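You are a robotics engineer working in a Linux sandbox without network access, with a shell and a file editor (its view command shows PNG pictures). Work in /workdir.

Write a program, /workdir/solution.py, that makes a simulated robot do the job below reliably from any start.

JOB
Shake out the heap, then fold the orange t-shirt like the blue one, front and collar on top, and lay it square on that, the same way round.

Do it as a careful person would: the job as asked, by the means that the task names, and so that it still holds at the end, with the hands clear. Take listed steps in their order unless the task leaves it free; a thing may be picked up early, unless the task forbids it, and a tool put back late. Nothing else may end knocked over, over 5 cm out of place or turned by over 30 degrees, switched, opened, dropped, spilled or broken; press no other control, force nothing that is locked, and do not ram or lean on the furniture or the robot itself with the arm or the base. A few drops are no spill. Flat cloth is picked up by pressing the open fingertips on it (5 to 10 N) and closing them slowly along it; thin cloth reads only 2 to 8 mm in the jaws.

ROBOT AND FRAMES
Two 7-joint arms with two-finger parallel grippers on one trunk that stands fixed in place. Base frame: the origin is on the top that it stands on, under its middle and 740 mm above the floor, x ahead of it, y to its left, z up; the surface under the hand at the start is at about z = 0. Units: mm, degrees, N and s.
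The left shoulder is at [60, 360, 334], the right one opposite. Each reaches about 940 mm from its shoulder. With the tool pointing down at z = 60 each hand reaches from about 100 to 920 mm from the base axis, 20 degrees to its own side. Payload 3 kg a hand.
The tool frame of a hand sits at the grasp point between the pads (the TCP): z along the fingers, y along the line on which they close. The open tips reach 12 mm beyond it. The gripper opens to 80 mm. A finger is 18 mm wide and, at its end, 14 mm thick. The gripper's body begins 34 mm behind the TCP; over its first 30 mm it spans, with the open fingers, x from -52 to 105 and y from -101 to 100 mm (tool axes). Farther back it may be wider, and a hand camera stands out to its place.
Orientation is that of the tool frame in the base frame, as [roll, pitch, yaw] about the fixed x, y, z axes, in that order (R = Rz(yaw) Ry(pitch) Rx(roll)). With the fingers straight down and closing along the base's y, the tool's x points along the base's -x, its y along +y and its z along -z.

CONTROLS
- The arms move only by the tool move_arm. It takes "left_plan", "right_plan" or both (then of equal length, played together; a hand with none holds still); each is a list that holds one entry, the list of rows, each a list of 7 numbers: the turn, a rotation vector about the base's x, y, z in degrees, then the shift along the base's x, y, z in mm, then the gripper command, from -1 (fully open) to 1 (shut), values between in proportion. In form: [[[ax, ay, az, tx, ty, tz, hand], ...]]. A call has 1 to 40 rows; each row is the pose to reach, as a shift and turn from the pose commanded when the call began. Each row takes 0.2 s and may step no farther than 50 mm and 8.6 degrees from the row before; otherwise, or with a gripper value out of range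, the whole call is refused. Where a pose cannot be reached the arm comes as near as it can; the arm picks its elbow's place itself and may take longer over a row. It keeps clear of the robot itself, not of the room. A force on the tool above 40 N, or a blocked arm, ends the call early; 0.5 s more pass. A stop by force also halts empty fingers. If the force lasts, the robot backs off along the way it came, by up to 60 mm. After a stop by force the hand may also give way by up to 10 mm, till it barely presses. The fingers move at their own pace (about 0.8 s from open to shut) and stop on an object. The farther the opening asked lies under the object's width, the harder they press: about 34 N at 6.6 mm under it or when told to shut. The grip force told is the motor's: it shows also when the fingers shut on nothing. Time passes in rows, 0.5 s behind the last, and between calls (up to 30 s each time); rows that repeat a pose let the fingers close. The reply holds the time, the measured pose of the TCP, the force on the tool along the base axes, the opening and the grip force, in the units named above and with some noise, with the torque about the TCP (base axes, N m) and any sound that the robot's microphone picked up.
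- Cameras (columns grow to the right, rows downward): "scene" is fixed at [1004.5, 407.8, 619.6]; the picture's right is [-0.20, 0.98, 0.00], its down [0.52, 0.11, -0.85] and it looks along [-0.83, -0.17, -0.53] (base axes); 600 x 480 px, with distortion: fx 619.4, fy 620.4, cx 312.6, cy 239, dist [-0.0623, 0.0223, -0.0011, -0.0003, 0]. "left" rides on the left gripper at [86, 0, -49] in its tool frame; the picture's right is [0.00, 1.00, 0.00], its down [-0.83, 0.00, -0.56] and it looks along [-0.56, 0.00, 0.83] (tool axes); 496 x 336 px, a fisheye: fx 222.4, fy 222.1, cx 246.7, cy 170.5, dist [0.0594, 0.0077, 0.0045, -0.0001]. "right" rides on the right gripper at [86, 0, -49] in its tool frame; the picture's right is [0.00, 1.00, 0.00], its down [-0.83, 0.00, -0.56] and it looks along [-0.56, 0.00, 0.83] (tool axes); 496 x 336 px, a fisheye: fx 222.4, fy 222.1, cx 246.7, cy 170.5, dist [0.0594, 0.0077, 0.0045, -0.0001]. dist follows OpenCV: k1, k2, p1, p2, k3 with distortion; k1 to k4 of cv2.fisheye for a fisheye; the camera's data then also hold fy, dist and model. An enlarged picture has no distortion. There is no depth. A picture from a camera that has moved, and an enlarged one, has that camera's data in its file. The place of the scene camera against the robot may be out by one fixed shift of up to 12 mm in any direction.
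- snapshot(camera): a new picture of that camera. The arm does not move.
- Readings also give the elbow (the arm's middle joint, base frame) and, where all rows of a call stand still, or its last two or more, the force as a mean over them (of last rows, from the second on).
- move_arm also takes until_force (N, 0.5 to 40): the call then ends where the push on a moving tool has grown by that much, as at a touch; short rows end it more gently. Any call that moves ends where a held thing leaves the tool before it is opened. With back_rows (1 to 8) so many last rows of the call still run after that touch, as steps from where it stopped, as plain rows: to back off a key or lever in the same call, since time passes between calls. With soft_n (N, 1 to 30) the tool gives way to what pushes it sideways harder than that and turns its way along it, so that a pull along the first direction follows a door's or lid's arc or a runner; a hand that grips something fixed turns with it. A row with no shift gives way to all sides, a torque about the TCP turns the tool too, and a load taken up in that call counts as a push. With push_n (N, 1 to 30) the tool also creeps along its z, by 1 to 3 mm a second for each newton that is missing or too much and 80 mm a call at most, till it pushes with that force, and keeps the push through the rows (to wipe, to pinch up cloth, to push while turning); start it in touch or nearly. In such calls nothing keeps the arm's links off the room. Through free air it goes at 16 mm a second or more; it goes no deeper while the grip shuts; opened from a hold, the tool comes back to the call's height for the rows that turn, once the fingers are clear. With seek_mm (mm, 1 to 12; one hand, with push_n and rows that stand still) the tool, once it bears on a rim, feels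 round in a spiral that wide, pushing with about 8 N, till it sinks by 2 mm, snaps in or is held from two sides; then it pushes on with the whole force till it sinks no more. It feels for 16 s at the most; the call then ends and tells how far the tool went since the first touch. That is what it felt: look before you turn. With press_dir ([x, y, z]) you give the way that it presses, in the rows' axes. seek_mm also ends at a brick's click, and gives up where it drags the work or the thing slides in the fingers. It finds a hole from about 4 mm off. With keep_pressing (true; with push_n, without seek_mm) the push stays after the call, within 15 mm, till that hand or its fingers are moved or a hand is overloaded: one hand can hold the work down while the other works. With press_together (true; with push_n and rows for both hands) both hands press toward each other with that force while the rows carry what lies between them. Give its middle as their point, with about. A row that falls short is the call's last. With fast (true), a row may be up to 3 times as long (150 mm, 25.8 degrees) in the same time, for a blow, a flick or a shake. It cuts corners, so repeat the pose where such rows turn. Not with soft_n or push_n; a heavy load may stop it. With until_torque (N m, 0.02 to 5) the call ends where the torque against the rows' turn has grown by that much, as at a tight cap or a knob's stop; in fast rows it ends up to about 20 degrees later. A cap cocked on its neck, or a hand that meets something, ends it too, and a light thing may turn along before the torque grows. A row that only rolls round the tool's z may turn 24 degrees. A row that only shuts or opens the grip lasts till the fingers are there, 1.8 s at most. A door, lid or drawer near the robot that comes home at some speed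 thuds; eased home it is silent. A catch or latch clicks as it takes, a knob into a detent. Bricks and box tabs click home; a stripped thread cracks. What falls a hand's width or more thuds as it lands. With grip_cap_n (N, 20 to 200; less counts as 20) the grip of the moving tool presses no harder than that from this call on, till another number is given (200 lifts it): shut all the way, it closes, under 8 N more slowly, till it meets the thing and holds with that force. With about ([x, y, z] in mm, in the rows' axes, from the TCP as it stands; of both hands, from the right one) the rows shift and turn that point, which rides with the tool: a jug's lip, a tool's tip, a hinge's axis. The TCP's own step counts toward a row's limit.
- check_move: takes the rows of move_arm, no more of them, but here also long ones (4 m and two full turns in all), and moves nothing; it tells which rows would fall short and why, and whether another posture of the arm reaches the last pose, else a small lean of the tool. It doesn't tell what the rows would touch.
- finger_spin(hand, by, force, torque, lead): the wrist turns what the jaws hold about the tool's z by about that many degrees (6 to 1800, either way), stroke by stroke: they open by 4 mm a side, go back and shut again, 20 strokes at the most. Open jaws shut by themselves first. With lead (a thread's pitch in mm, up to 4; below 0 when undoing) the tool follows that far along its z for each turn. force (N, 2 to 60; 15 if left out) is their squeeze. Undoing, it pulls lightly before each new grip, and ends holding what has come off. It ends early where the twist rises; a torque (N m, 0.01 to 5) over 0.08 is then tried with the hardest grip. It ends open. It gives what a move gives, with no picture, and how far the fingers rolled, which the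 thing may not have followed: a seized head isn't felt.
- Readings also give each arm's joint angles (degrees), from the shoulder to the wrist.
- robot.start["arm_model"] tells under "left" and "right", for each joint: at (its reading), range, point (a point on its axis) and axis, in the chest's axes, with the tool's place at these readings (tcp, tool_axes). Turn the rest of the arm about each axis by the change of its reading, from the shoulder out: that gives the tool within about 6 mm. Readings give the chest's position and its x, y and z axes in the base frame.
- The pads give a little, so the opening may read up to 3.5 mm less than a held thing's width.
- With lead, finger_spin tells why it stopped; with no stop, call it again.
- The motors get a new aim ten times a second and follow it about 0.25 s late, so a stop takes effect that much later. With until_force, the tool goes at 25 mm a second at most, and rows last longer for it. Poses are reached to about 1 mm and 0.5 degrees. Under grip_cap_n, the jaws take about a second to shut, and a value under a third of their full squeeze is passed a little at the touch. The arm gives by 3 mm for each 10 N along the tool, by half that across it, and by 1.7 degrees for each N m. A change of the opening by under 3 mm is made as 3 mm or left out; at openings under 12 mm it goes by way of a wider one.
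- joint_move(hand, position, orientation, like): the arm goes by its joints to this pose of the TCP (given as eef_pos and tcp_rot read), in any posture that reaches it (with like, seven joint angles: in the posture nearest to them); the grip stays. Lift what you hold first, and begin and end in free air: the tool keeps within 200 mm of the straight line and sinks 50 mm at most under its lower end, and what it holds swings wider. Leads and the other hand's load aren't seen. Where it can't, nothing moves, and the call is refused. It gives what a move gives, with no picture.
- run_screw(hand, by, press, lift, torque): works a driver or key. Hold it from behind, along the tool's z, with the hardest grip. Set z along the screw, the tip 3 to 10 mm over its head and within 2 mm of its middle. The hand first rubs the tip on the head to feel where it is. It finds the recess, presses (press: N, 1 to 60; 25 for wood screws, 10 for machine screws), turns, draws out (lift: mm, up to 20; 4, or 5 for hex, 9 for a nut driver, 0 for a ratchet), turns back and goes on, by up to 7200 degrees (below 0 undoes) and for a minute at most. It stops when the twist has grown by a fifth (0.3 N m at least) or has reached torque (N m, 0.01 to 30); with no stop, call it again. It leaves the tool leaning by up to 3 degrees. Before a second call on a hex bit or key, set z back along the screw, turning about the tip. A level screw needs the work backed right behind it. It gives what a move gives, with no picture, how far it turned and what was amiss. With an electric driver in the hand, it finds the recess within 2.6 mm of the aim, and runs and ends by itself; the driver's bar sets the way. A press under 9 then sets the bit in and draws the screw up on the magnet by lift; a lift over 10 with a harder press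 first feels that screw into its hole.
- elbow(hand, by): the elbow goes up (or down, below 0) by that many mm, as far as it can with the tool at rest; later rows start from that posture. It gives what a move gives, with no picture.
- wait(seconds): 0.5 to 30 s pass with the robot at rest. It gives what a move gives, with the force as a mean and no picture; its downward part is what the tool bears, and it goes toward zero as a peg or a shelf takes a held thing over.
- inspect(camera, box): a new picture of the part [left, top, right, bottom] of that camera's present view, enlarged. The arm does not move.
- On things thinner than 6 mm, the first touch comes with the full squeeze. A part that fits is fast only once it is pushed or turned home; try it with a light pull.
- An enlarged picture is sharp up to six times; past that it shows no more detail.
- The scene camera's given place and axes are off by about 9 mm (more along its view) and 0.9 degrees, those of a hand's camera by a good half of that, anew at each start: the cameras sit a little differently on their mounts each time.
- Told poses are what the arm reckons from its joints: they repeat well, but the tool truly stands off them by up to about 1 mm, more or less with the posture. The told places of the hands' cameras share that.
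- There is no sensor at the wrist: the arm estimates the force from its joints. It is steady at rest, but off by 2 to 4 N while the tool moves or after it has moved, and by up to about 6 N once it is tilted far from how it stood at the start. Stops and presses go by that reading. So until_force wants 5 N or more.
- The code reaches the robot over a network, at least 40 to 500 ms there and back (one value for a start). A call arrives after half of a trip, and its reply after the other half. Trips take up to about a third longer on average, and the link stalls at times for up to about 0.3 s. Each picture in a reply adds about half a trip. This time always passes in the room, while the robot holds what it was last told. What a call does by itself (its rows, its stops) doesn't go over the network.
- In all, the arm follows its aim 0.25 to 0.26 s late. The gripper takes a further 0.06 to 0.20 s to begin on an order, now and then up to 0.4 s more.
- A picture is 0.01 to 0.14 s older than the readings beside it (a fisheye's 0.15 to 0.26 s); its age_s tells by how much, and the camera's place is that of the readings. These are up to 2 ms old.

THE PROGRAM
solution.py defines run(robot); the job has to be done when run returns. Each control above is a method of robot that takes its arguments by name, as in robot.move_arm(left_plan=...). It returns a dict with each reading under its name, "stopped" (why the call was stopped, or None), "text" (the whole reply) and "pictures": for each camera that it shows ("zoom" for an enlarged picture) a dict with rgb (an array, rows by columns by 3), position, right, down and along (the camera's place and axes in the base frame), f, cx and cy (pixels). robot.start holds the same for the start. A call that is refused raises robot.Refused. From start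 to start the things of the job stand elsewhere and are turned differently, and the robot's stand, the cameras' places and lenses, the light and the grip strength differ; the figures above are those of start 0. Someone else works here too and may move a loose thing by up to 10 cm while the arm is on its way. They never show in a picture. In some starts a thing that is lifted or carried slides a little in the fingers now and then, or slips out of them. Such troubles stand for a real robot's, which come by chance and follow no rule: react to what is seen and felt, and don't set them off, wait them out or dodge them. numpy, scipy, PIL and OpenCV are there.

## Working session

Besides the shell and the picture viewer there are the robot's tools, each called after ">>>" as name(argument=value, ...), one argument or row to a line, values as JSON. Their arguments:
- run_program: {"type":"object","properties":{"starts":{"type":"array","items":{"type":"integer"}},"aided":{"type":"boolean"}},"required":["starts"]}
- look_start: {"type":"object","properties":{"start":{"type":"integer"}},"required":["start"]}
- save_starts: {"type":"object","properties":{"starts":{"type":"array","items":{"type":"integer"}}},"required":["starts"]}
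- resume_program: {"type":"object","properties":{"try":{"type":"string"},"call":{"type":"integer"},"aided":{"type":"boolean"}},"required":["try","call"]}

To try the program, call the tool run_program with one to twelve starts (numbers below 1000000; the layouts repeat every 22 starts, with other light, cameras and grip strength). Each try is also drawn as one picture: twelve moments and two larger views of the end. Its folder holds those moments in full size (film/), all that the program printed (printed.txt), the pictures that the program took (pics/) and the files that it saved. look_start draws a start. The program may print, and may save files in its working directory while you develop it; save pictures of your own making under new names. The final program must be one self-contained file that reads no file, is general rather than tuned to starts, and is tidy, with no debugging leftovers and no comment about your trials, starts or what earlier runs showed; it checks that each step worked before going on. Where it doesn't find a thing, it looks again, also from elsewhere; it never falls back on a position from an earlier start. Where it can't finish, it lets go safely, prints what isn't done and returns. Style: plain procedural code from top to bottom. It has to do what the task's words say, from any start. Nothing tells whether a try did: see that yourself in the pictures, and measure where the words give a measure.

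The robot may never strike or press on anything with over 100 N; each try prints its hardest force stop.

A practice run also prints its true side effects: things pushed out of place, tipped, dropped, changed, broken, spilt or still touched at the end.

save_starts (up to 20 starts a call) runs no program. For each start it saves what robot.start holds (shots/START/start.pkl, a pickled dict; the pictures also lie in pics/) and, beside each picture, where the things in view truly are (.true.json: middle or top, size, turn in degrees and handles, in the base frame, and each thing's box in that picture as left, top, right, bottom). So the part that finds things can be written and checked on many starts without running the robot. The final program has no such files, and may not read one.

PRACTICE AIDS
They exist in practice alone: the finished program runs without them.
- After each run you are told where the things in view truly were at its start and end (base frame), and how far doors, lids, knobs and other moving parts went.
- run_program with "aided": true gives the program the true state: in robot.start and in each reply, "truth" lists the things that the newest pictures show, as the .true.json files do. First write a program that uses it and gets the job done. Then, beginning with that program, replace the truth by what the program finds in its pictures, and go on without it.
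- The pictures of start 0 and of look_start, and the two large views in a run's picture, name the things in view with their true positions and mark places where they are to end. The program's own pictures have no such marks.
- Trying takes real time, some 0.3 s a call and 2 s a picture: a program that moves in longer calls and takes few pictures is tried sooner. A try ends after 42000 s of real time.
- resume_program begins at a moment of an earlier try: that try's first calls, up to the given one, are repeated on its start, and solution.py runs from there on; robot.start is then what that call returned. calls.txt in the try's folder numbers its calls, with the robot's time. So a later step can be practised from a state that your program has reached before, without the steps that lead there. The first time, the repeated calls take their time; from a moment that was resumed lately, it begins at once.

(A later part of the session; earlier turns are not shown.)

```bash
cd /workdir && ls && wc -l dev/parts/*
```

```text
__pycache__
all.py
brief.sh
build.sh
bystep.py
cm.py
dev
fold.py
fold2.py
fold3.py
hang.py
held.py
last.sh
lib0.py
mockall.sh
pics
pilemove.py
res.py
runs
sheet.py
sheet2.py
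shots
show.sh
show2.sh
solution.py
start0
v1.py
xs.py
xv.py
  126 dev/parts/1_head.py
  186 dev/parts/2_arms.py
  361 dev/parts/3_sight.py
  202 dev/parts/4_cloth.py
  242 dev/parts/5_spread.py
  255 dev/parts/6_fold.py
 1372 total
```

```bash
cd /workdir && cat dev/parts/1_head.py dev/parts/2_*.py
```

```text
"""Shakes out the orange t-shirt, folds it like the blue one and lays it square on that.

The shirt is passed from tip to tip till it hangs by its sleeves, then laid face down by its hem. Its
sleeves are folded across the back, it is lifted by the shoulders, so that its sides close behind it, and laid
onto the pile in an S, front and collar on top. Every step is chosen from a new picture, so a step that failed
is simply done again.

Places on the table are complex numbers, x + iy in mm. A frame is a pair (origin, direction).
A pose of a hand is [x, y, z, yaw, lean x, lean y, opening]: at yaw 0 the fingers close along y with
the camera on the robot's side, and the wrist leans by so many degrees toward x and y.
"""
import itertools

import cv2
import numpy as np
from scipy.optimize import least_squares
from scipy.spatial import ConvexHull
from scipy.spatial.transform import Rotation

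HANDS = ("left", "right")
OTHER = {"left": "right", "right": "left"}
SIDE = {"left": 1, "right": -1}
SHOULDER = {"left": 60 + 360j, "right": 60 - 360j}
SHOULDER_Z, UPPER_ARM, FOREARM = 334, 327, 393
CAMERA = np.array([86.0, 0, -49])
PARK = {h: np.array([460, 570 * SIDE[h], 340, -50 * SIDE[h], 0, 0, 80.0]) for h in HANDS}
# Balls (x, y, z, radius) that enclose a hand, in its tool frame, and the trunk, in the base frame.
HAND_BALLS = np.array([[0, y, -68, 36] for y in (-70, -35, 0, 35, 70)]
                      + [[0, 0, z, r] for z, r in ((-120, 50), (-165, 52), (-207, 58), (-245, 52))]
                      + [[86, 0, -52, 27], [0, 30, -15, 20], [0, -30, -15, 20]], float)
TRUNK_BALLS = np.array([[0, 0, z, 55 if z < 160 else 25] for z in range(30, 800, 55)], float)
# The lowest points of a shut hand, and the way in which they move as it opens.
UNDERSIDE = np.array([[0, -14, 12], [0, 14, 12], [100, 0, -34]] + [[x, y, -36] for x in (-25, 25) for y in (-90, -45, 45, 90)])
JAWS = np.sign(UNDERSIDE) * [0, 1, 0] * (UNDERSIDE[:, 2:] > 0)
# At this height of the tool its fingertips press on thin cloth but just miss the bare table.
PINCH_Z = 13.4

# Half outlines: the real part runs toward the collar, the imaginary part to the side.
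TOP = [-13, -1 + 46j, -27 + 100j, -42 + 140j, -58 + 170j]
SLEEVE = [-100 + 218j, -170 + 185j, -168 + 146j]
HEM = [0, 143j, -70 + 143j]
FOLDED = [87, 94 + 43j, 64 + 84j, -84 + 77j, -95]
COLLAR = np.array([70 - 50j, 55 - 39j, 44 - 25j, 38, 44 + 25j, 55 + 39j, 70 + 50j])
# How far from the shirt's middle its chest and hem are folded and its fold is held, and how far below its top that fold lies.
FOLD_LINE, HEM_LINE, GRIP_ASIDE, HALF = 78, 70, 62, 175
CHEST = np.arange(-50, -151, -10)
# How far the shirt hangs down from one tip, from two tips and from its hem.
TIP_DROP, TIPS_DROP, HEM_DROP = 420, 305, 362
# How far apart the hands hold two tips at most and the hem, and how far they like to draw back with the hem.
TIPS_SPAN, HEM_SPAN, HEM_ROOM = 355, 256, 400
# What it costs, in mm of that way, to lay the neck on the pile and to move the pile, and how near its place is near enough.
PILE_COST, SLIDE_COST, PILE_SLACK = 50, 50, 22
GRIP_ANGLES = 90 + np.arange(-120, 121, 15)
ROUNDS = 60

CELL = 2.5
GRID = np.arange(-100, 950, CELL)[:, None] + 1j * np.arange(-850, 850, CELL)

now = {}
scene = {}


# ---------------------------------------------------------------- plane geometry

def unit(v):
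    return v / (np.abs(v) + 1e-9)


def heading(degrees):
    return np.exp(1j * np.radians(degrees))


def pair_angle(v):
    """Direction of v in degrees, counted so that 90 (from the right hand to the left) is the middle."""
    return (np.angle(v, deg=True) + 90) % 360 - 90


def over(x):
    return np.maximum(x, 0)


def place(frame, local):
    return frame[0] + frame[1] * local


def local(frame, p):
    return (p - frame[0]) / frame[1]


def in_space(p, z):
    return np.stack(np.broadcast_arrays(np.real(p), np.imag(p), z), -1)


def flat(xy):
    return xy[..., 0] + 1j * xy[..., 1]


def length(v):
    return np.linalg.norm(v, axis=-1, keepdims=True) + 1e-9


def mirrored(half):
    """The whole outline, from the end of one half round to the end of the other."""
    half = np.array(half, complex)
    return np.r_[half[half.imag > 0][::-1].conj(), half]


def convex_sides(corners):
    sides = ConvexHull(np.c_[corners.real, corners.imag]).equations
    return flat(sides), -sides[:, 2]


def outside(sides, p):
    """How far p lies outside a convex shape (below 0: inside)."""
    return ((np.asarray(p)[..., None] * sides[0].conj()).real - sides[1]).max(-1)


def off_pile(p):
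    return outside(convex_sides(place(scene["pile"], mirrored(FOLDED))), p)


def height(p, slope=45):
    """Height of what cloth at p lies on; beside the pile it slopes down to the table."""
    return scene["pile_top"] * np.clip(1 - off_pile(p) / slope, 0, 1)


# ---------------------------------------------------------------- the arms

def pose(p, z, yaw, lean=0, opening=0):
    return np.stack(np.broadcast_arrays(np.real(p), np.imag(p), z, yaw, np.real(lean), np.imag(lean), opening), -1) * 1.0


def lean_of(poses):
    return flat(poses[..., 4:])


def leaning(lean):
    return Rotation.from_rotvec(in_space(1j * lean, 0).reshape(-1, 3), degrees=True)


def tool_axes(poses):
    """The tool's x, y and z as rows."""
    yaw = heading(poses[..., 3])
    upright = np.stack([in_space(-yaw, 0), in_space(1j * yaw, 0), in_space(0 * yaw, -1)], -2)
    return upright @ leaning(lean_of(poses)).inv().as_matrix().reshape(upright.shape)


def turn_of(poses):
    return Rotation.from_matrix(tool_axes(poses).swapaxes(-1, -2))


def across(v, axis):
    v = v - (v * axis).sum(-1, keepdims=True) * axis
    return v / length(v)


def wrist(h, poses):
    """The wrist's middle and the flange, as seen from the shoulder."""
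    slant = heading(abs(lean_of(poses)))
    up = in_space(unit(lean_of(poses)) * slant.imag, slant.real)
    flange = poses[..., :3] + 210 * up - in_space(SHOULDER[h], SHOULDER_Z)
    return flange - 88 * across(flange, up), flange


def elbow(middle):
    """Where the elbow stands over an arm whose wrist has this middle."""
    reach = length(middle)
    along = (UPPER_ARM**2 + reach**2 - FOREARM**2) / (2 * reach)
    return middle / reach * along + across(np.eye(3)[2], middle / reach) * np.sqrt(over(UPPER_ARM**2 - along**2))


def leaned(h, poses):
    """The poses, leaning just enough to keep the wrist in easy reach and off the trunk, and the elbow off a wall behind.

    Near the table the jaws stay level.
    """
    tried = np.repeat(poses[..., None, :], 28, -2)
    radial, yaw, free = flat(tried) - SHOULDER[h], heading(tried[..., 3]), 1.5 * over(tried[..., 2] - 20)
    near = np.hypot(abs(radial), tried[..., 2] + 210 - SHOULDER_Z) < 620
    lean = lean_of(tried) + np.arange(0, 56, 2) * np.where(near, unit(unit(radial) + 2), -unit(radial))
    lean = np.clip((lean / yaw).real, -12 - free, 24 + free) + 1j * np.clip((lean / yaw).imag, -free, free)
    tried[..., 4], tried[..., 5] = (lean * yaw).real, (lean * yaw).imag
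    middle, flange = wrist(h, tried)
    strain = over(228 - length(middle)[..., 0]) + over(length(middle)[..., 0] - 690) + over(265 - abs(flat(flange)))
    strain += over(-(flat(elbow(middle)) / unit(flat(middle))).real - 68) + over(190 - abs(flat(middle) + SHOULDER[h]))
    return np.take_along_axis(tried, strain.round().argmin(-1)[..., None, None], -2)[..., 0, :]


def arm_balls(h, poses):
    w = wrist(h, poses)[0]
    bend = elbow(w)
    links = [bend + (w - bend) * k for k in np.linspace(0, 1, 6)] + [bend * k for k in (0, 0.35, 0.7)]
    links += [0 * w - [0, 0, down] for down in (90, 180, 270)] + [w + in_space(-60j * SIDE[h] * unit(flat(w)), 0)]
    centres = np.concatenate([poses[..., None, :3] + HAND_BALLS[:, :3] @ tool_axes(poses),
                              np.stack(links, -2) + in_space(SHOULDER[h], SHOULDER_Z)], -2)
    return centres, np.r_[HAND_BALLS[:, 3], 84, 84, 80, 76, 70, 66, [70] * 3, 80, 80, 90, 78]


def clearance(a, b):
    apart = np.linalg.norm(a[0][..., :, None, :] - b[0][..., None, :, :], axis=-1)
    return (apart - a[1][:, None] - b[1]).min((-1, -2))


def shut_hands():
    return [h for h in HANDS if now[h][6] == 0]


def room(poses, others=None):
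    """The least margin, in mm, of these poses to the arms' limits, the trunk, the pile and each other.

    Unless others tells where it is, a hand without poses is taken to hold still if shut, else to park.
    """
    others = others or {**PARK, **{h: now[h] for h in shut_hands()}}
    poses = {h: leaned(h, p) for h, p in poses.items()}
    balls = {h: arm_balls(h, poses.get(h, others[h])) for h in HANDS}
    margins = [clearance(balls["left"], balls["right"])]
    for h, p in poses.items():
        middle, flange = wrist(h, p)
        reach = length(middle)[..., 0]
        twist = SIDE[h] * (np.angle(flat(flange), deg=True) - p[..., 3]) - 45
        margins += [2 * (reach - 214), 2 * (706 - reach), 3 * (155 - abs(twist)), abs(flat(middle) + SHOULDER[h]) - 170,
                    clearance((balls[h][0], np.minimum(balls[h][1], 62)), (TRUNK_BALLS[:, :3], TRUNK_BALLS[:, 3])) - 8]
        if "pile" in scene:
            low = p[..., None, :3] + (UNDERSIDE + JAWS * p[..., None, 6:] / 2) @ tool_axes(p)
            margins.append(8 * (low[..., 2] - height(flat(low), 18) + 2).min(-1))
    return np.min(np.broadcast_arrays(*margins), 0)


def take_bearings(hands):
    """Takes the measured poses as those from which the next rows are counted."""
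    for h in hands:
        side, _, fingers = Rotation.from_euler("xyz", now["reply"][h + "_tcp_rot"], degrees=True).as_matrix().T
        lean = -unit(flat(fingers)) * np.degrees(np.arctan2(abs(flat(fingers)), -fingers[2]))
        middle = -90 * SIDE[h]
        yaw = middle + np.angle(-flat(leaning(-lean).apply(side)[0]) / heading(middle), deg=True)
        opening = min(now["reply"][h + "_opening"], 80)
        now[h] = np.r_[now["reply"][h + "_eef_pos"], yaw, lean.real, lean.imag, opening * (opening > 20)]


def rows_through(ways, speed):
    """Rows from the present poses through the waypoints, in steps of at most speed mm."""
    stops = {h: np.vstack([now[h], leaned(h, np.array(way, ndmin=2))]) for h, way in ways.items()}
    legs = np.array([np.diff(s, axis=0) for s in stops.values()])
    need = np.maximum(length(legs[..., :3]) / speed, length(legs[..., 3:6]) / (speed / 6))
    counts = np.ceil(need.max(0)[:, 0]).astype(int)
    rows = {}
    for h, s in stops.items():
        rows[h] = np.vstack([np.linspace(a, b, n + 1)[1:] for a, b, n in zip(s, s[1:], counts)])
        rows[h][:, 6] = np.repeat(s[1:, 6], counts)
    return rows


def go(ways, speed=45, may_stop=False, anyway=False, **options):
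    """Moves the hands through their waypoints; raises RuntimeError where that does not come off."""
    rows = rows_through(rows_through(ways, speed), speed * 1.08)
    if not anyway and room(rows, now).min() < min(-8, room({h: now[h] for h in rows}, now) - 2):
        raise RuntimeError("no room for the move")
    for first in range(0, len(next(iter(rows.values()))), 40):
        plans = {}
        for h in rows:
            part = rows[h][first:first + 40]
            turns = (turn_of(part) * turn_of(now[h]).inv()).as_rotvec(degrees=True)
            plans[h + "_plan"] = [np.c_[turns, part[:, :3] - now[h][:3], 1 - part[:, 6] / 40].tolist()]
        now["reply"] = reply = now["robot"].move_arm(**plans, **options, fast=speed > 45)
        now.update({h: rows[h][:first + 40][-1] for h in rows})
        if reply["stopped"] or any(length(now[h][:3] - reply[h + "_eef_pos"]) > 12 for h in rows):
            take_bearings(rows)
            if not may_stop:
                raise RuntimeError(reply["stopped"] or "a hand fell short")


def arc(h, start, goal):
    """Waypoints that lead round the arm's own shoulder, well above the table."""
    way = np.linspace(start, goal, 4 + int(length((goal - start)[:4])[0] / 60))
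    ends = flat(way[[0, -1]]) - SHOULDER[h]
    p = SHOULDER[h] + np.linspace(*abs(ends), len(way)) * np.exp(1j * np.linspace(*np.angle(ends), len(way)))
    return np.vstack([pose(p, np.maximum(way[:, 2], 150), way[:, 3], lean_of(way), goal[6])[1:-1], goal])


def swing(h, goal):
    """Takes an empty hand to this pose by its joints, with the elbow straight above the arm."""
    w, flange = wrist(h, goal)
    reach, bearing = length(w)[0], np.angle(flat(flange), deg=True)
    raised = np.degrees(np.arcsin(w[2] / reach) + np.arccos((UPPER_ARM**2 + reach**2 - FOREARM**2) / (2 * UPPER_ARM * reach)))
    bend = 206.7 - np.degrees(np.arccos((UPPER_ARM**2 + FOREARM**2 - reach**2) / (2 * UPPER_ARM * FOREARM)))
    joints = np.array([-SIDE[h] * bearing, 75.4 - raised, 0, bend, 0, 104.6 + raised - bend, SIDE[h] * (goal[3] - bearing)])
    try:
        now["reply"] = now["robot"].joint_move(hand=h, position=goal[:3].tolist(), like=joints.tolist(),
                                               orientation=turn_of(goal).as_euler("xyz", degrees=True).tolist())
    except now["robot"].Refused:
        return go({h: arc(h, now[h], goal)}, 100)
    take_bearings([h])
    if length(now[h][:3] - goal[:3]) > 12:
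        raise RuntimeError(now["reply"]["stopped"] or "a hand fell short")


def travel(goals):
    """Takes the empty hands to these poses, in an order that keeps them apart. An empty hand with none parks."""
    def merit(order):
        places, least = dict(now), 25
        for h, goal in order:
            least = min(least, room({h: arc(h, places[h], goal)}, places).min())
            places[h] = goal
        return least - 3 * len(order)

    moves = [(h, leaned(h, goals.get(h, PARK[h]))) for h in HANDS if h not in shut_hands()]
    moves = sorted(((h, goal) for h, goal in moves if length((goal - now[h])[:6]) > 8), key=lambda m: m[0] in goals)
    orders = [moves, moves[::-1]]
    orders += [[(h, PARK[h]) for h, _ in order[-count:]] + order for order in orders for count in (1, 2)]
    for h, goal in max(orders, key=merit):
        swing(h, goal)
```

```bash
cd /workdir && cat dev/parts/3_*.py
```

```text
# ---------------------------------------------------------------- seeing

def camera_axes(picture):
    return np.array([picture["right"], picture["down"], picture["along"]], float).T


def corrected(picture):
    """The picture with its camera's place and axes put right."""
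    error, axes = scene["camera_error"][HANDS.index(picture["hand"])], camera_axes(picture)
    right, down, along = (axes @ Rotation.from_rotvec(error[3:], degrees=True).as_matrix()).T
    return {**picture, "position": picture["position"] + axes @ error[:3], "right": right, "down": down, "along": along}


def from_above(picture, z, grid=GRID):
    """The logarithm of a hand camera's colours at the grid's places; nan where it does not see them."""
    x, y, depth = np.moveaxis((in_space(grid, z) - picture["position"]) @ camera_axes(picture), -1, 0)
    angle = np.arctan2(np.hypot(x, y), depth)
    spread = angle * np.polyval([*picture["dist"][3::-1], 1], angle**2) / (np.hypot(x, y) + 1e-9)
    u, v = picture["cx"] + picture["f"] * x * spread, picture["cy"] + picture["fy"] * y * spread
    rgb = cv2.GaussianBlur(picture["rgb"].astype("f4"), (0, 0), 0.6)
    colours = np.log(cv2.remap(rgb, u.astype("f4"), v.astype("f4"), cv2.INTER_LINEAR) + 4)
    clear_of_fingers = v < picture["cy"] + 58 + picture["shut"] * np.clip(1.3 * (abs(u - picture["cx"]) - 45), 0, 55)
    colours[~(clear_of_fingers & (v > 1) & (u > 1) & (u < rgb.shape[1] - 2) & (angle < 1.02))] = np.nan
    return colours


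def warmth(colours):
    return colours[..., 0] - colours[..., 2]


def redness(colours):
    return colours[..., 0] - 1.5 * colours[..., 1] + 0.5 * colours[..., 2]


def pale(colours):
    warm = cv2.GaussianBlur(warmth(colours), (0, 0), 0.7)
    return cleaned((warm < 0.55) & (warm > -0.05) & ~grown(warm < -0.2, 8), 4)


def disc(mm):
    return cv2.getStructuringElement(cv2.MORPH_ELLIPSE, (2 * round(mm / CELL) + 1,) * 2)


def grown(mask, mm):
    return cv2.dilate(mask.astype("u1"), disc(mm)) > 0


def cleaned(mask, mm):
    return cv2.morphologyEx(mask.astype("u1"), cv2.MORPH_OPEN, disc(mm)) > 0


def value_at(image, p):
    cell = (np.asarray(p) - GRID[0, 0]) / CELL
    return image[np.clip(np.rint(cell.real).astype(int), 0, GRID.shape[0] - 1),
                 np.clip(np.rint(cell.imag).astype(int), 0, GRID.shape[1] - 1)]


def area(mask):
    return mask.sum() * CELL**2


def blobs(mask):
    """The mask's separate parts with their holes filled, the largest first."""
    contours = cv2.findContours(mask.astype("u1"), cv2.RETR_EXTERNAL, cv2.CHAIN_APPROX_NONE)[0]
    return [cv2.drawContours(np.zeros(mask.shape, "u1"), [c], 0, 1, -1) > 0
            for c in sorted(contours, key=cv2.contourArea, reverse=True)[:4]]


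def even_outline(corners, smooth=1):
    """Points about 6 mm apart along a closed polygon, with their outward normals."""
    corners = np.r_[corners, corners[0]]
    way = np.r_[0, np.cumsum(abs(np.diff(corners)))]
    points = np.interp(np.linspace(0, way[-1], max(int(way[-1] / 6), 8), endpoint=False), way, corners)
    normals = unit(np.roll(points, -smooth) - np.roll(points, smooth)) / 1j
    return points, normals * np.sign((points.conj() * normals).real.sum())


def outline(mask):
    contour = max(cv2.findContours(mask.astype("u1"), cv2.RETR_EXTERNAL, cv2.CHAIN_APPROX_NONE)[0], key=len)
    points, normals = even_outline(GRID[contour[:, 0, 1], contour[:, 0, 0]], 2)
    return points + normals * CELL / 2, normals


def pattern(half):
    """The points and normals of a symmetric piece of outline that is open at its near end."""
    corners = mirrored(half)
    points, normals = even_outline(corners)
    return part_of((points, normals), (abs(points.real - corners[-1].real) > 1) | (abs(points.imag) > corners[-1].imag))


def part_of(edge, chosen):
    return edge[0][chosen], edge[1][chosen]


def misfit(edge, model, frame):
    """Distances between seen points (rows) and model points (columns); large where they face apart."""
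    facing = (edge[1][:, None] / (model[1] * frame[1])).real
    return abs(edge[0][:, None] - place(frame, model[0])) + 100 * over(0.85 - facing)


def refine(edge, model, frame):
    """Slides and turns the frame till the model lies on the nearest parts of the seen edge."""
    origin, direction = frame
    for reach in (16, 12, 9, 7, 5, 5):
        distances = misfit(edge, model, (origin, direction))
        nearest, weight = distances.argmin(1), np.exp(-(distances.min(1) / reach) ** 2 / 4)
        points, normals = place((origin, direction), model[0][nearest]), model[1][nearest] * direction
        pivot = np.average(points, weights=weight + 1e-9)
        slopes = np.c_[normals.real, normals.imag, (1j * (points - pivot) / normals).real / 100] * weight[:, None]
        gaps = ((edge[0] - points) / normals).real * weight
        x, y, turn = np.linalg.solve(slopes.T @ slopes + 0.3 * np.eye(3), slopes.T @ gaps)
        origin = pivot + x + 1j * y + (origin - pivot) * np.exp(1j * turn / 100)
        direction = direction * np.exp(1j * turn / 100)
    return origin, direction


def fits(edge, model, directions, count):
    """Frames in which the model lies on much of the seen edge, found by voting."""
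    found, middle = [], edge[0].mean()
    for direction in directions:
        i, j = np.nonzero((edge[1][:, None] / (model[1] * direction)).real > 0.96)
        cells = (edge[0][i] - model[0][j] * direction - middle) / 6 + 100 + 100j
        votes = np.histogram2d(cells.real, cells.imag, 200, [[0, 200]] * 2)[0]
        votes = cv2.GaussianBlur(votes, (0, 0), 1)
        x, y = np.unravel_index(votes.argmax(), votes.shape)
        found.append((votes.max(), middle + 6 * (x - 99.5 + 1j * (y - 99.5)), direction))
    peaks = []
    for _, origin, direction in sorted(found, key=lambda f: -f[0]):
        if all(abs(origin - o) + 200 * abs(direction - d) > 60 for o, d in peaks):
            peaks.append((origin, direction))
    return [refine(edge, model, frame) for frame in peaks[:count]]


def matched(edge, model, frame, tolerance=8):
    """For each model point, how well (0 to 1) the seen edge runs through it."""
    return np.exp(-(over(misfit(edge, model, frame).min(0) - 3) / tolerance) ** 2)


def grain_matches(pictures):
    """Pairs of rays (two picture numbers, two directions in their cameras) that meet the same wood grain."""
    grains = []
    for picture in pictures:
        colours = from_above(picture, 0)
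        wood = (warmth(colours) > 0.35) & (redness(colours) < 0.27)
        grey = np.nan_to_num(colours.mean(-1), nan=4)
        grain = cv2.GaussianBlur(grey, (0, 0), 0.5) - cv2.GaussianBlur(grey, (0, 0), 4)
        grain /= np.sqrt(cv2.GaussianBlur(grain**2, (0, 0), 8) + 1e-4)
        wood &= (abs(GRID.real - 380) < 430) & (abs(GRID.imag) < 680)
        grains.append((np.clip(128 + 45 * grain, 0, 255).astype("u1"), ~grown(~wood, 28)))
    pairs = []
    for i, j in zip(*np.triu_indices(len(pictures), 1)):
        both = (grains[i][1] & grains[j][1]).astype("u1")
        spots = cv2.goodFeaturesToTrack(grains[i][0], 150, 0.01, 12, mask=both, blockSize=15)
        for u, v in [] if spots is None else spots[:, 0].astype(int):
            window, patch = grains[j][0][v - 21:v + 22, u - 21:u + 22], grains[i][0][v - 13:v + 14, u - 13:u + 14]
            score = cv2.matchTemplate(window, patch, cv2.TM_CCOEFF_NORMED)
            a, b = np.unravel_index(score.argmax(), score.shape)
            if score[a, b] < 0.55 or min(a, b) < 1 or max(a, b) > 15:
                continue
            peak = score[a - 1:a + 2, b - 1:b + 2]
            da, db = np.gradient(peak)
            mixed = (da[1, 2] - da[1, 0]) / 2
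            bend = [[np.diff(peak[:, 1], 2)[0], mixed], [mixed, np.diff(peak[1], 2)[0]]]
            if np.linalg.eigvalsh(bend).max() < -0.015:
                shift = CELL * flat([a - 8, b - 8] - np.linalg.solve(bend, [da[1, 1], db[1, 1]]))
                rays = [(in_space(p, 0) - pictures[k]["position"]) @ camera_axes(pictures[k])
                        for k, p in ((i, GRID[v, u]), (j, GRID[v, u] + shift))]
                pairs.append([i, j, *rays[0], *rays[1]])
    return np.array(pairs).reshape(-1, 8)


def calibrate(pictures):
    """Finds how the hand cameras sit on their mounts, so that all pictures agree on the table's grain."""
    def disagreement(error, pairs, scale):
        scene["camera_error"] = error.reshape(2, 6)
        views = [corrected(p) for p in pictures]
        places, axes = np.array([v["position"] for v in views]), np.array([camera_axes(v) for v in views])
        hits = []
        for k, ray in ((pairs[:, 0].astype(int), pairs[:, 2:5]), (pairs[:, 1].astype(int), pairs[:, 5:])):
            ray = np.einsum("nij,nj->ni", axes[k], ray)
            hits.append(places[k, :2] - ray[:, :2] * places[k, 2:] / ray[:, 2:])
        return np.r_[(hits[0] - hits[1]).ravel() / scale, error / np.tile([4, 4, 6, 0.5, 0.5, 0.5], 2)]

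    scene["camera_error"] = np.zeros((2, 6))
    for scale in (3, 1):
        pairs = grain_matches([corrected(p) for p in pictures])
        best = least_squares(disagreement, scene["camera_error"].ravel(), loss="cauchy", args=(pairs, scale))
        scene["camera_error"] = best.x.reshape(2, 6)


def median_seen(views):
    """The median over the views that see a place; 0 where none does."""
    views = np.sort(views, 0)
    count = np.isfinite(views).sum(0, keepdims=True)
    middle = [np.take_along_axis(views, k, 0)[0] for k in (over(count - 1) // 2, count // 2)]
    return np.nan_to_num(np.mean(middle, 0))


def find_pile(pictures):
    """Finds the blue shirt, its height from the pictures' parallax and its collar from outline and seam."""
    model, guess = even_outline(mirrored(FOLDED)), 30
    views = [from_above(p, guess) for p in pictures]
    best = (0.6, None)
    for blob in blobs(cleaned(median_seen([warmth(v) for v in views]) < -0.1, 10)):
        edge = outline(blob)
        for frame in fits(edge, model, heading(np.arange(0, 360, 5)), 1):
            best = max(best, (matched(edge, model, frame).mean(), blob), key=lambda b: b[0])
    if best[1] is None:
        return False
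    near = grown(best[1], 25)
    whole = [k for k, v in enumerate(views) if np.isfinite(v[near]).all()
             and 0.85 < area(near & (warmth(v) < -0.1)) / area(best[1]) < 1.2]
    if not whole:
        return False
    slopes, places = [[0, 0, 0.05]], [0.05 * guess]
    for k in whole:
        middle, eye = GRID[near & (warmth(views[k]) < -0.1)].mean(), np.array(pictures[k]["position"])
        lean = (flat(eye) - middle) / (eye[2] - guess)
        slopes += [[1, 0, -lean.real], [0, 1, -lean.imag]]
        places += [(middle - lean * guess).real, (middle - lean * guess).imag]
    x, y, z = np.linalg.lstsq(slopes, places, rcond=None)[0]
    scene["pile_top"] = z + 13
    colours = median_seen([from_above(pictures[k], z + 8) for k in whole])
    edge = outline(blobs(cleaned(near & (warmth(colours) < -0.1), 10))[0])
    grey = cv2.GaussianBlur(colours.mean(-1), (0, 0), 1)

    def likeness(frame):
        seam = value_at(grey, place(frame, COLLAR - 14)) - value_at(grey, place(frame, COLLAR))
        return matched(edge, model, frame, 4).mean() + 3 * np.median(seam)

    first = fits(edge, model, heading(np.arange(0, 360, 5)), 1)[0]
    scene["pile"] = max((refine(edge, model, (x + 1j * y, first[1] * 1j**k)) for k in range(4)), key=likeness)
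    return True


def find_table(pictures):
    """Finds the table's four edges. One that does not show clearly is put just beyond what stands on it."""
    slopes = []
    for colours in (from_above(p, 0) for p in pictures):
        tints = cv2.GaussianBlur(np.dstack([warmth(colours), 2 * redness(colours), colours.mean(-1) / 2]), (0, 0), 1.3)
        slopes.append(np.gradient(tints, CELL, axis=(0, 1)))
    slope = flat(np.moveaxis(median_seen(slopes), 0, -1))
    strength = length(abs(slope))[..., 0]
    steep = strength > 0.002
    weight = np.minimum(strength[steep] / 0.006, 1) * CELL**2 / 12
    slope, points = slope[steep] / strength[steep][:, None], GRID[steep]
    standing = np.r_[list(SHOULDER.values()), place(scene["pile"], mirrored(FOLDED))]

    def edge_toward(normal):
        nearest = (standing / normal).real.max()
        beyond = (points / normal).real - nearest
        square_on = ((slope / normal).real ** 2).sum(1) ** 2
        lengths = np.bincount((beyond[beyond > 0] / 4).astype(int), (weight * square_on)[beyond > 0], 400)
        lengths = np.convolve(lengths, np.ones(3), "same") - np.convolve(lengths, np.ones(21) / 7, "same")
        return lengths.max(), nearest + (4 * lengths.argmax() + 2 if lengths.max() > 280 else 45)

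    def sides(angle):
        return np.array([edge_toward(heading(angle) * 1j**k) for k in range(4)])

    angle = max(np.arange(0, 90, 1.5), key=lambda a: sides(a)[:, 0].sum())
    angle = max(angle + np.arange(-1, 1.1, 0.5), key=lambda a: sides(a)[:, 0].sum())
    scene["table"] = heading(angle) * 1j ** np.arange(4), sides(angle)[:, 1]


def follow_pile(pictures):
    """Keeps the pile's place up to date from as much of its edge as shows."""
    points, normals = [], []
    for picture in pictures:
        colours = from_above(picture, scene["pile_top"] - 5)
        blue = cleaned((warmth(colours) < -0.1) & (abs(GRID - scene["pile"][0]) < 260), 5)
        blue &= outside(scene["table"], GRID) < 20
        for blob in blobs(blue):
            p, n = outline(blob)
            beside = value_at(colours, p + 9 * n)
            free = (redness(beside) < scene["wood"] + 0.1) & (warmth(beside) > 0.5) & (area(blob) > 1500)
            points, normals = np.r_[points, p[free]], np.r_[normals, n[free]]
    if len(points) > 40:
        edge, model = (points, normals), even_outline(mirrored(FOLDED))
        frames = fits(edge, model, scene["pile"][1] * heading(np.arange(-40, 41, 5)), 1)
        frames.append(refine(edge, model, scene["pile"]))
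        shares = [matched(edge, model, frame, 4).mean() for frame in frames]
        if max(shares) > 0.45:
            scene["pile"] = frames[int(shares[1] > shares[0] - 0.1)]


def find_shirt(colours):
    """What a view from above shows of the orange shirt, or None."""
    on_table = (outside(scene["table"], GRID) < -3) & (abs(GRID) > 70)
    for h in HANDS:
        on_table &= abs(GRID - SHOULDER[h]) > 105
    red, warm = (cv2.GaussianBlur(tint(colours), (0, 0), 0.7) for tint in (redness, warmth))
    wood = on_table & (warm > 0.5) & (red < 0.27)
    if area(wood) < 5000:
        return None
    scene["wood"] = np.median(red[wood])
    orange = cleaned(on_table & (red > scene["wood"] + 0.125) & (warm > red + 0.33), 2.5)
    parts = blobs(orange)
    if not parts or area(parts[0]) < 4000:
        return None
    near = grown(parts[0], 40)
    daisy = pale(colours) & near & (outside(convex_sides(GRID[orange & near]), GRID) < 0)
    mask = blobs(orange | grown(daisy, 4))[0]
    return {"mask": mask, "edge": outline(mask), "print": GRID[daisy & mask], "middle": GRID[mask].mean(),
            "blue beside": area(on_table & near & (warm < -0.1) & ~grown(mask, 26)), "whole": np.isfinite(red[grown(mask, 10)]).all()}


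def eye(p, z, yaw, tilt=22):
    """The pose that puts a hand's camera at this place, looking nearly straight down."""
    poses = pose(p, z, yaw, tilt * heading(yaw), 80)
    poses[..., :3] -= CAMERA @ tool_axes(poses)
    return poses


def snap(hands):
    now["robot"].wait(seconds=0.5)
    return [{**now["robot"].snapshot(camera=h)["pictures"][h], "hand": h, "shut": h in shut_hands()} for h in hands]


def survey(turn=0):
    """Looks over the whole table from six places; gives the middle of the orange shirt, or None."""
    pictures = []
    for p, z, yaw, tilt in ((400 + 200j, 620, 0, 22), (430 + 400j, 500, -80, 22), (520 + 230j, 520, -165, 30)):
        travel({h: eye(p.real + 1j * SIDE[h] * (p.imag + 2 * turn), z, SIDE[h] * (yaw + turn), tilt) for h in HANDS})
        pictures += snap(HANDS)
    calibrate(pictures)
    pictures = [corrected(p) for p in pictures]
    if not find_pile(pictures):
        return None
    find_table(pictures)
    shirt = find_shirt(median_seen([from_above(p, 4) for p in pictures]))
    return shirt and shirt["middle"]


def glance(p, z=520):
    """Looks down on p with an empty hand; gives what shows of the shirt, or None."""
    choices = []
    for h in HANDS:
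        if h not in shut_hands():
            poses = eye(p, z, -90 * SIDE[h] + np.arange(-120, 121, 15))
            effort = abs(poses[:, 3] - now[h][3]) + abs(p - SHOULDER[h]) - 30 * np.minimum(room({h: poses}), 25)
            effort += 40 * abs(lean_of(leaned(h, poses)) - lean_of(poses))
            choices.append((effort.min(), h, poses[effort.argmin()]))
    _, h, goal = min(choices, key=lambda c: c[0])
    travel({h: goal})
    picture = corrected(snap([h])[0])
    follow_pile([picture])
    shirt = find_shirt(from_above(picture, height(p) + 18 if scene["lay"][0] == "folded" else height(GRID) + 4))
    if shirt:
        scene["shirt"] = shirt["middle"]
    return shirt


def look():
    """Looks at the shirt where it is thought to lie, and again till all of it is in view."""
    for z in (540, 580, 620):
        shirt = glance(scene["shirt"], z)
        if shirt and shirt["whole"]:
            break
    return shirt
```

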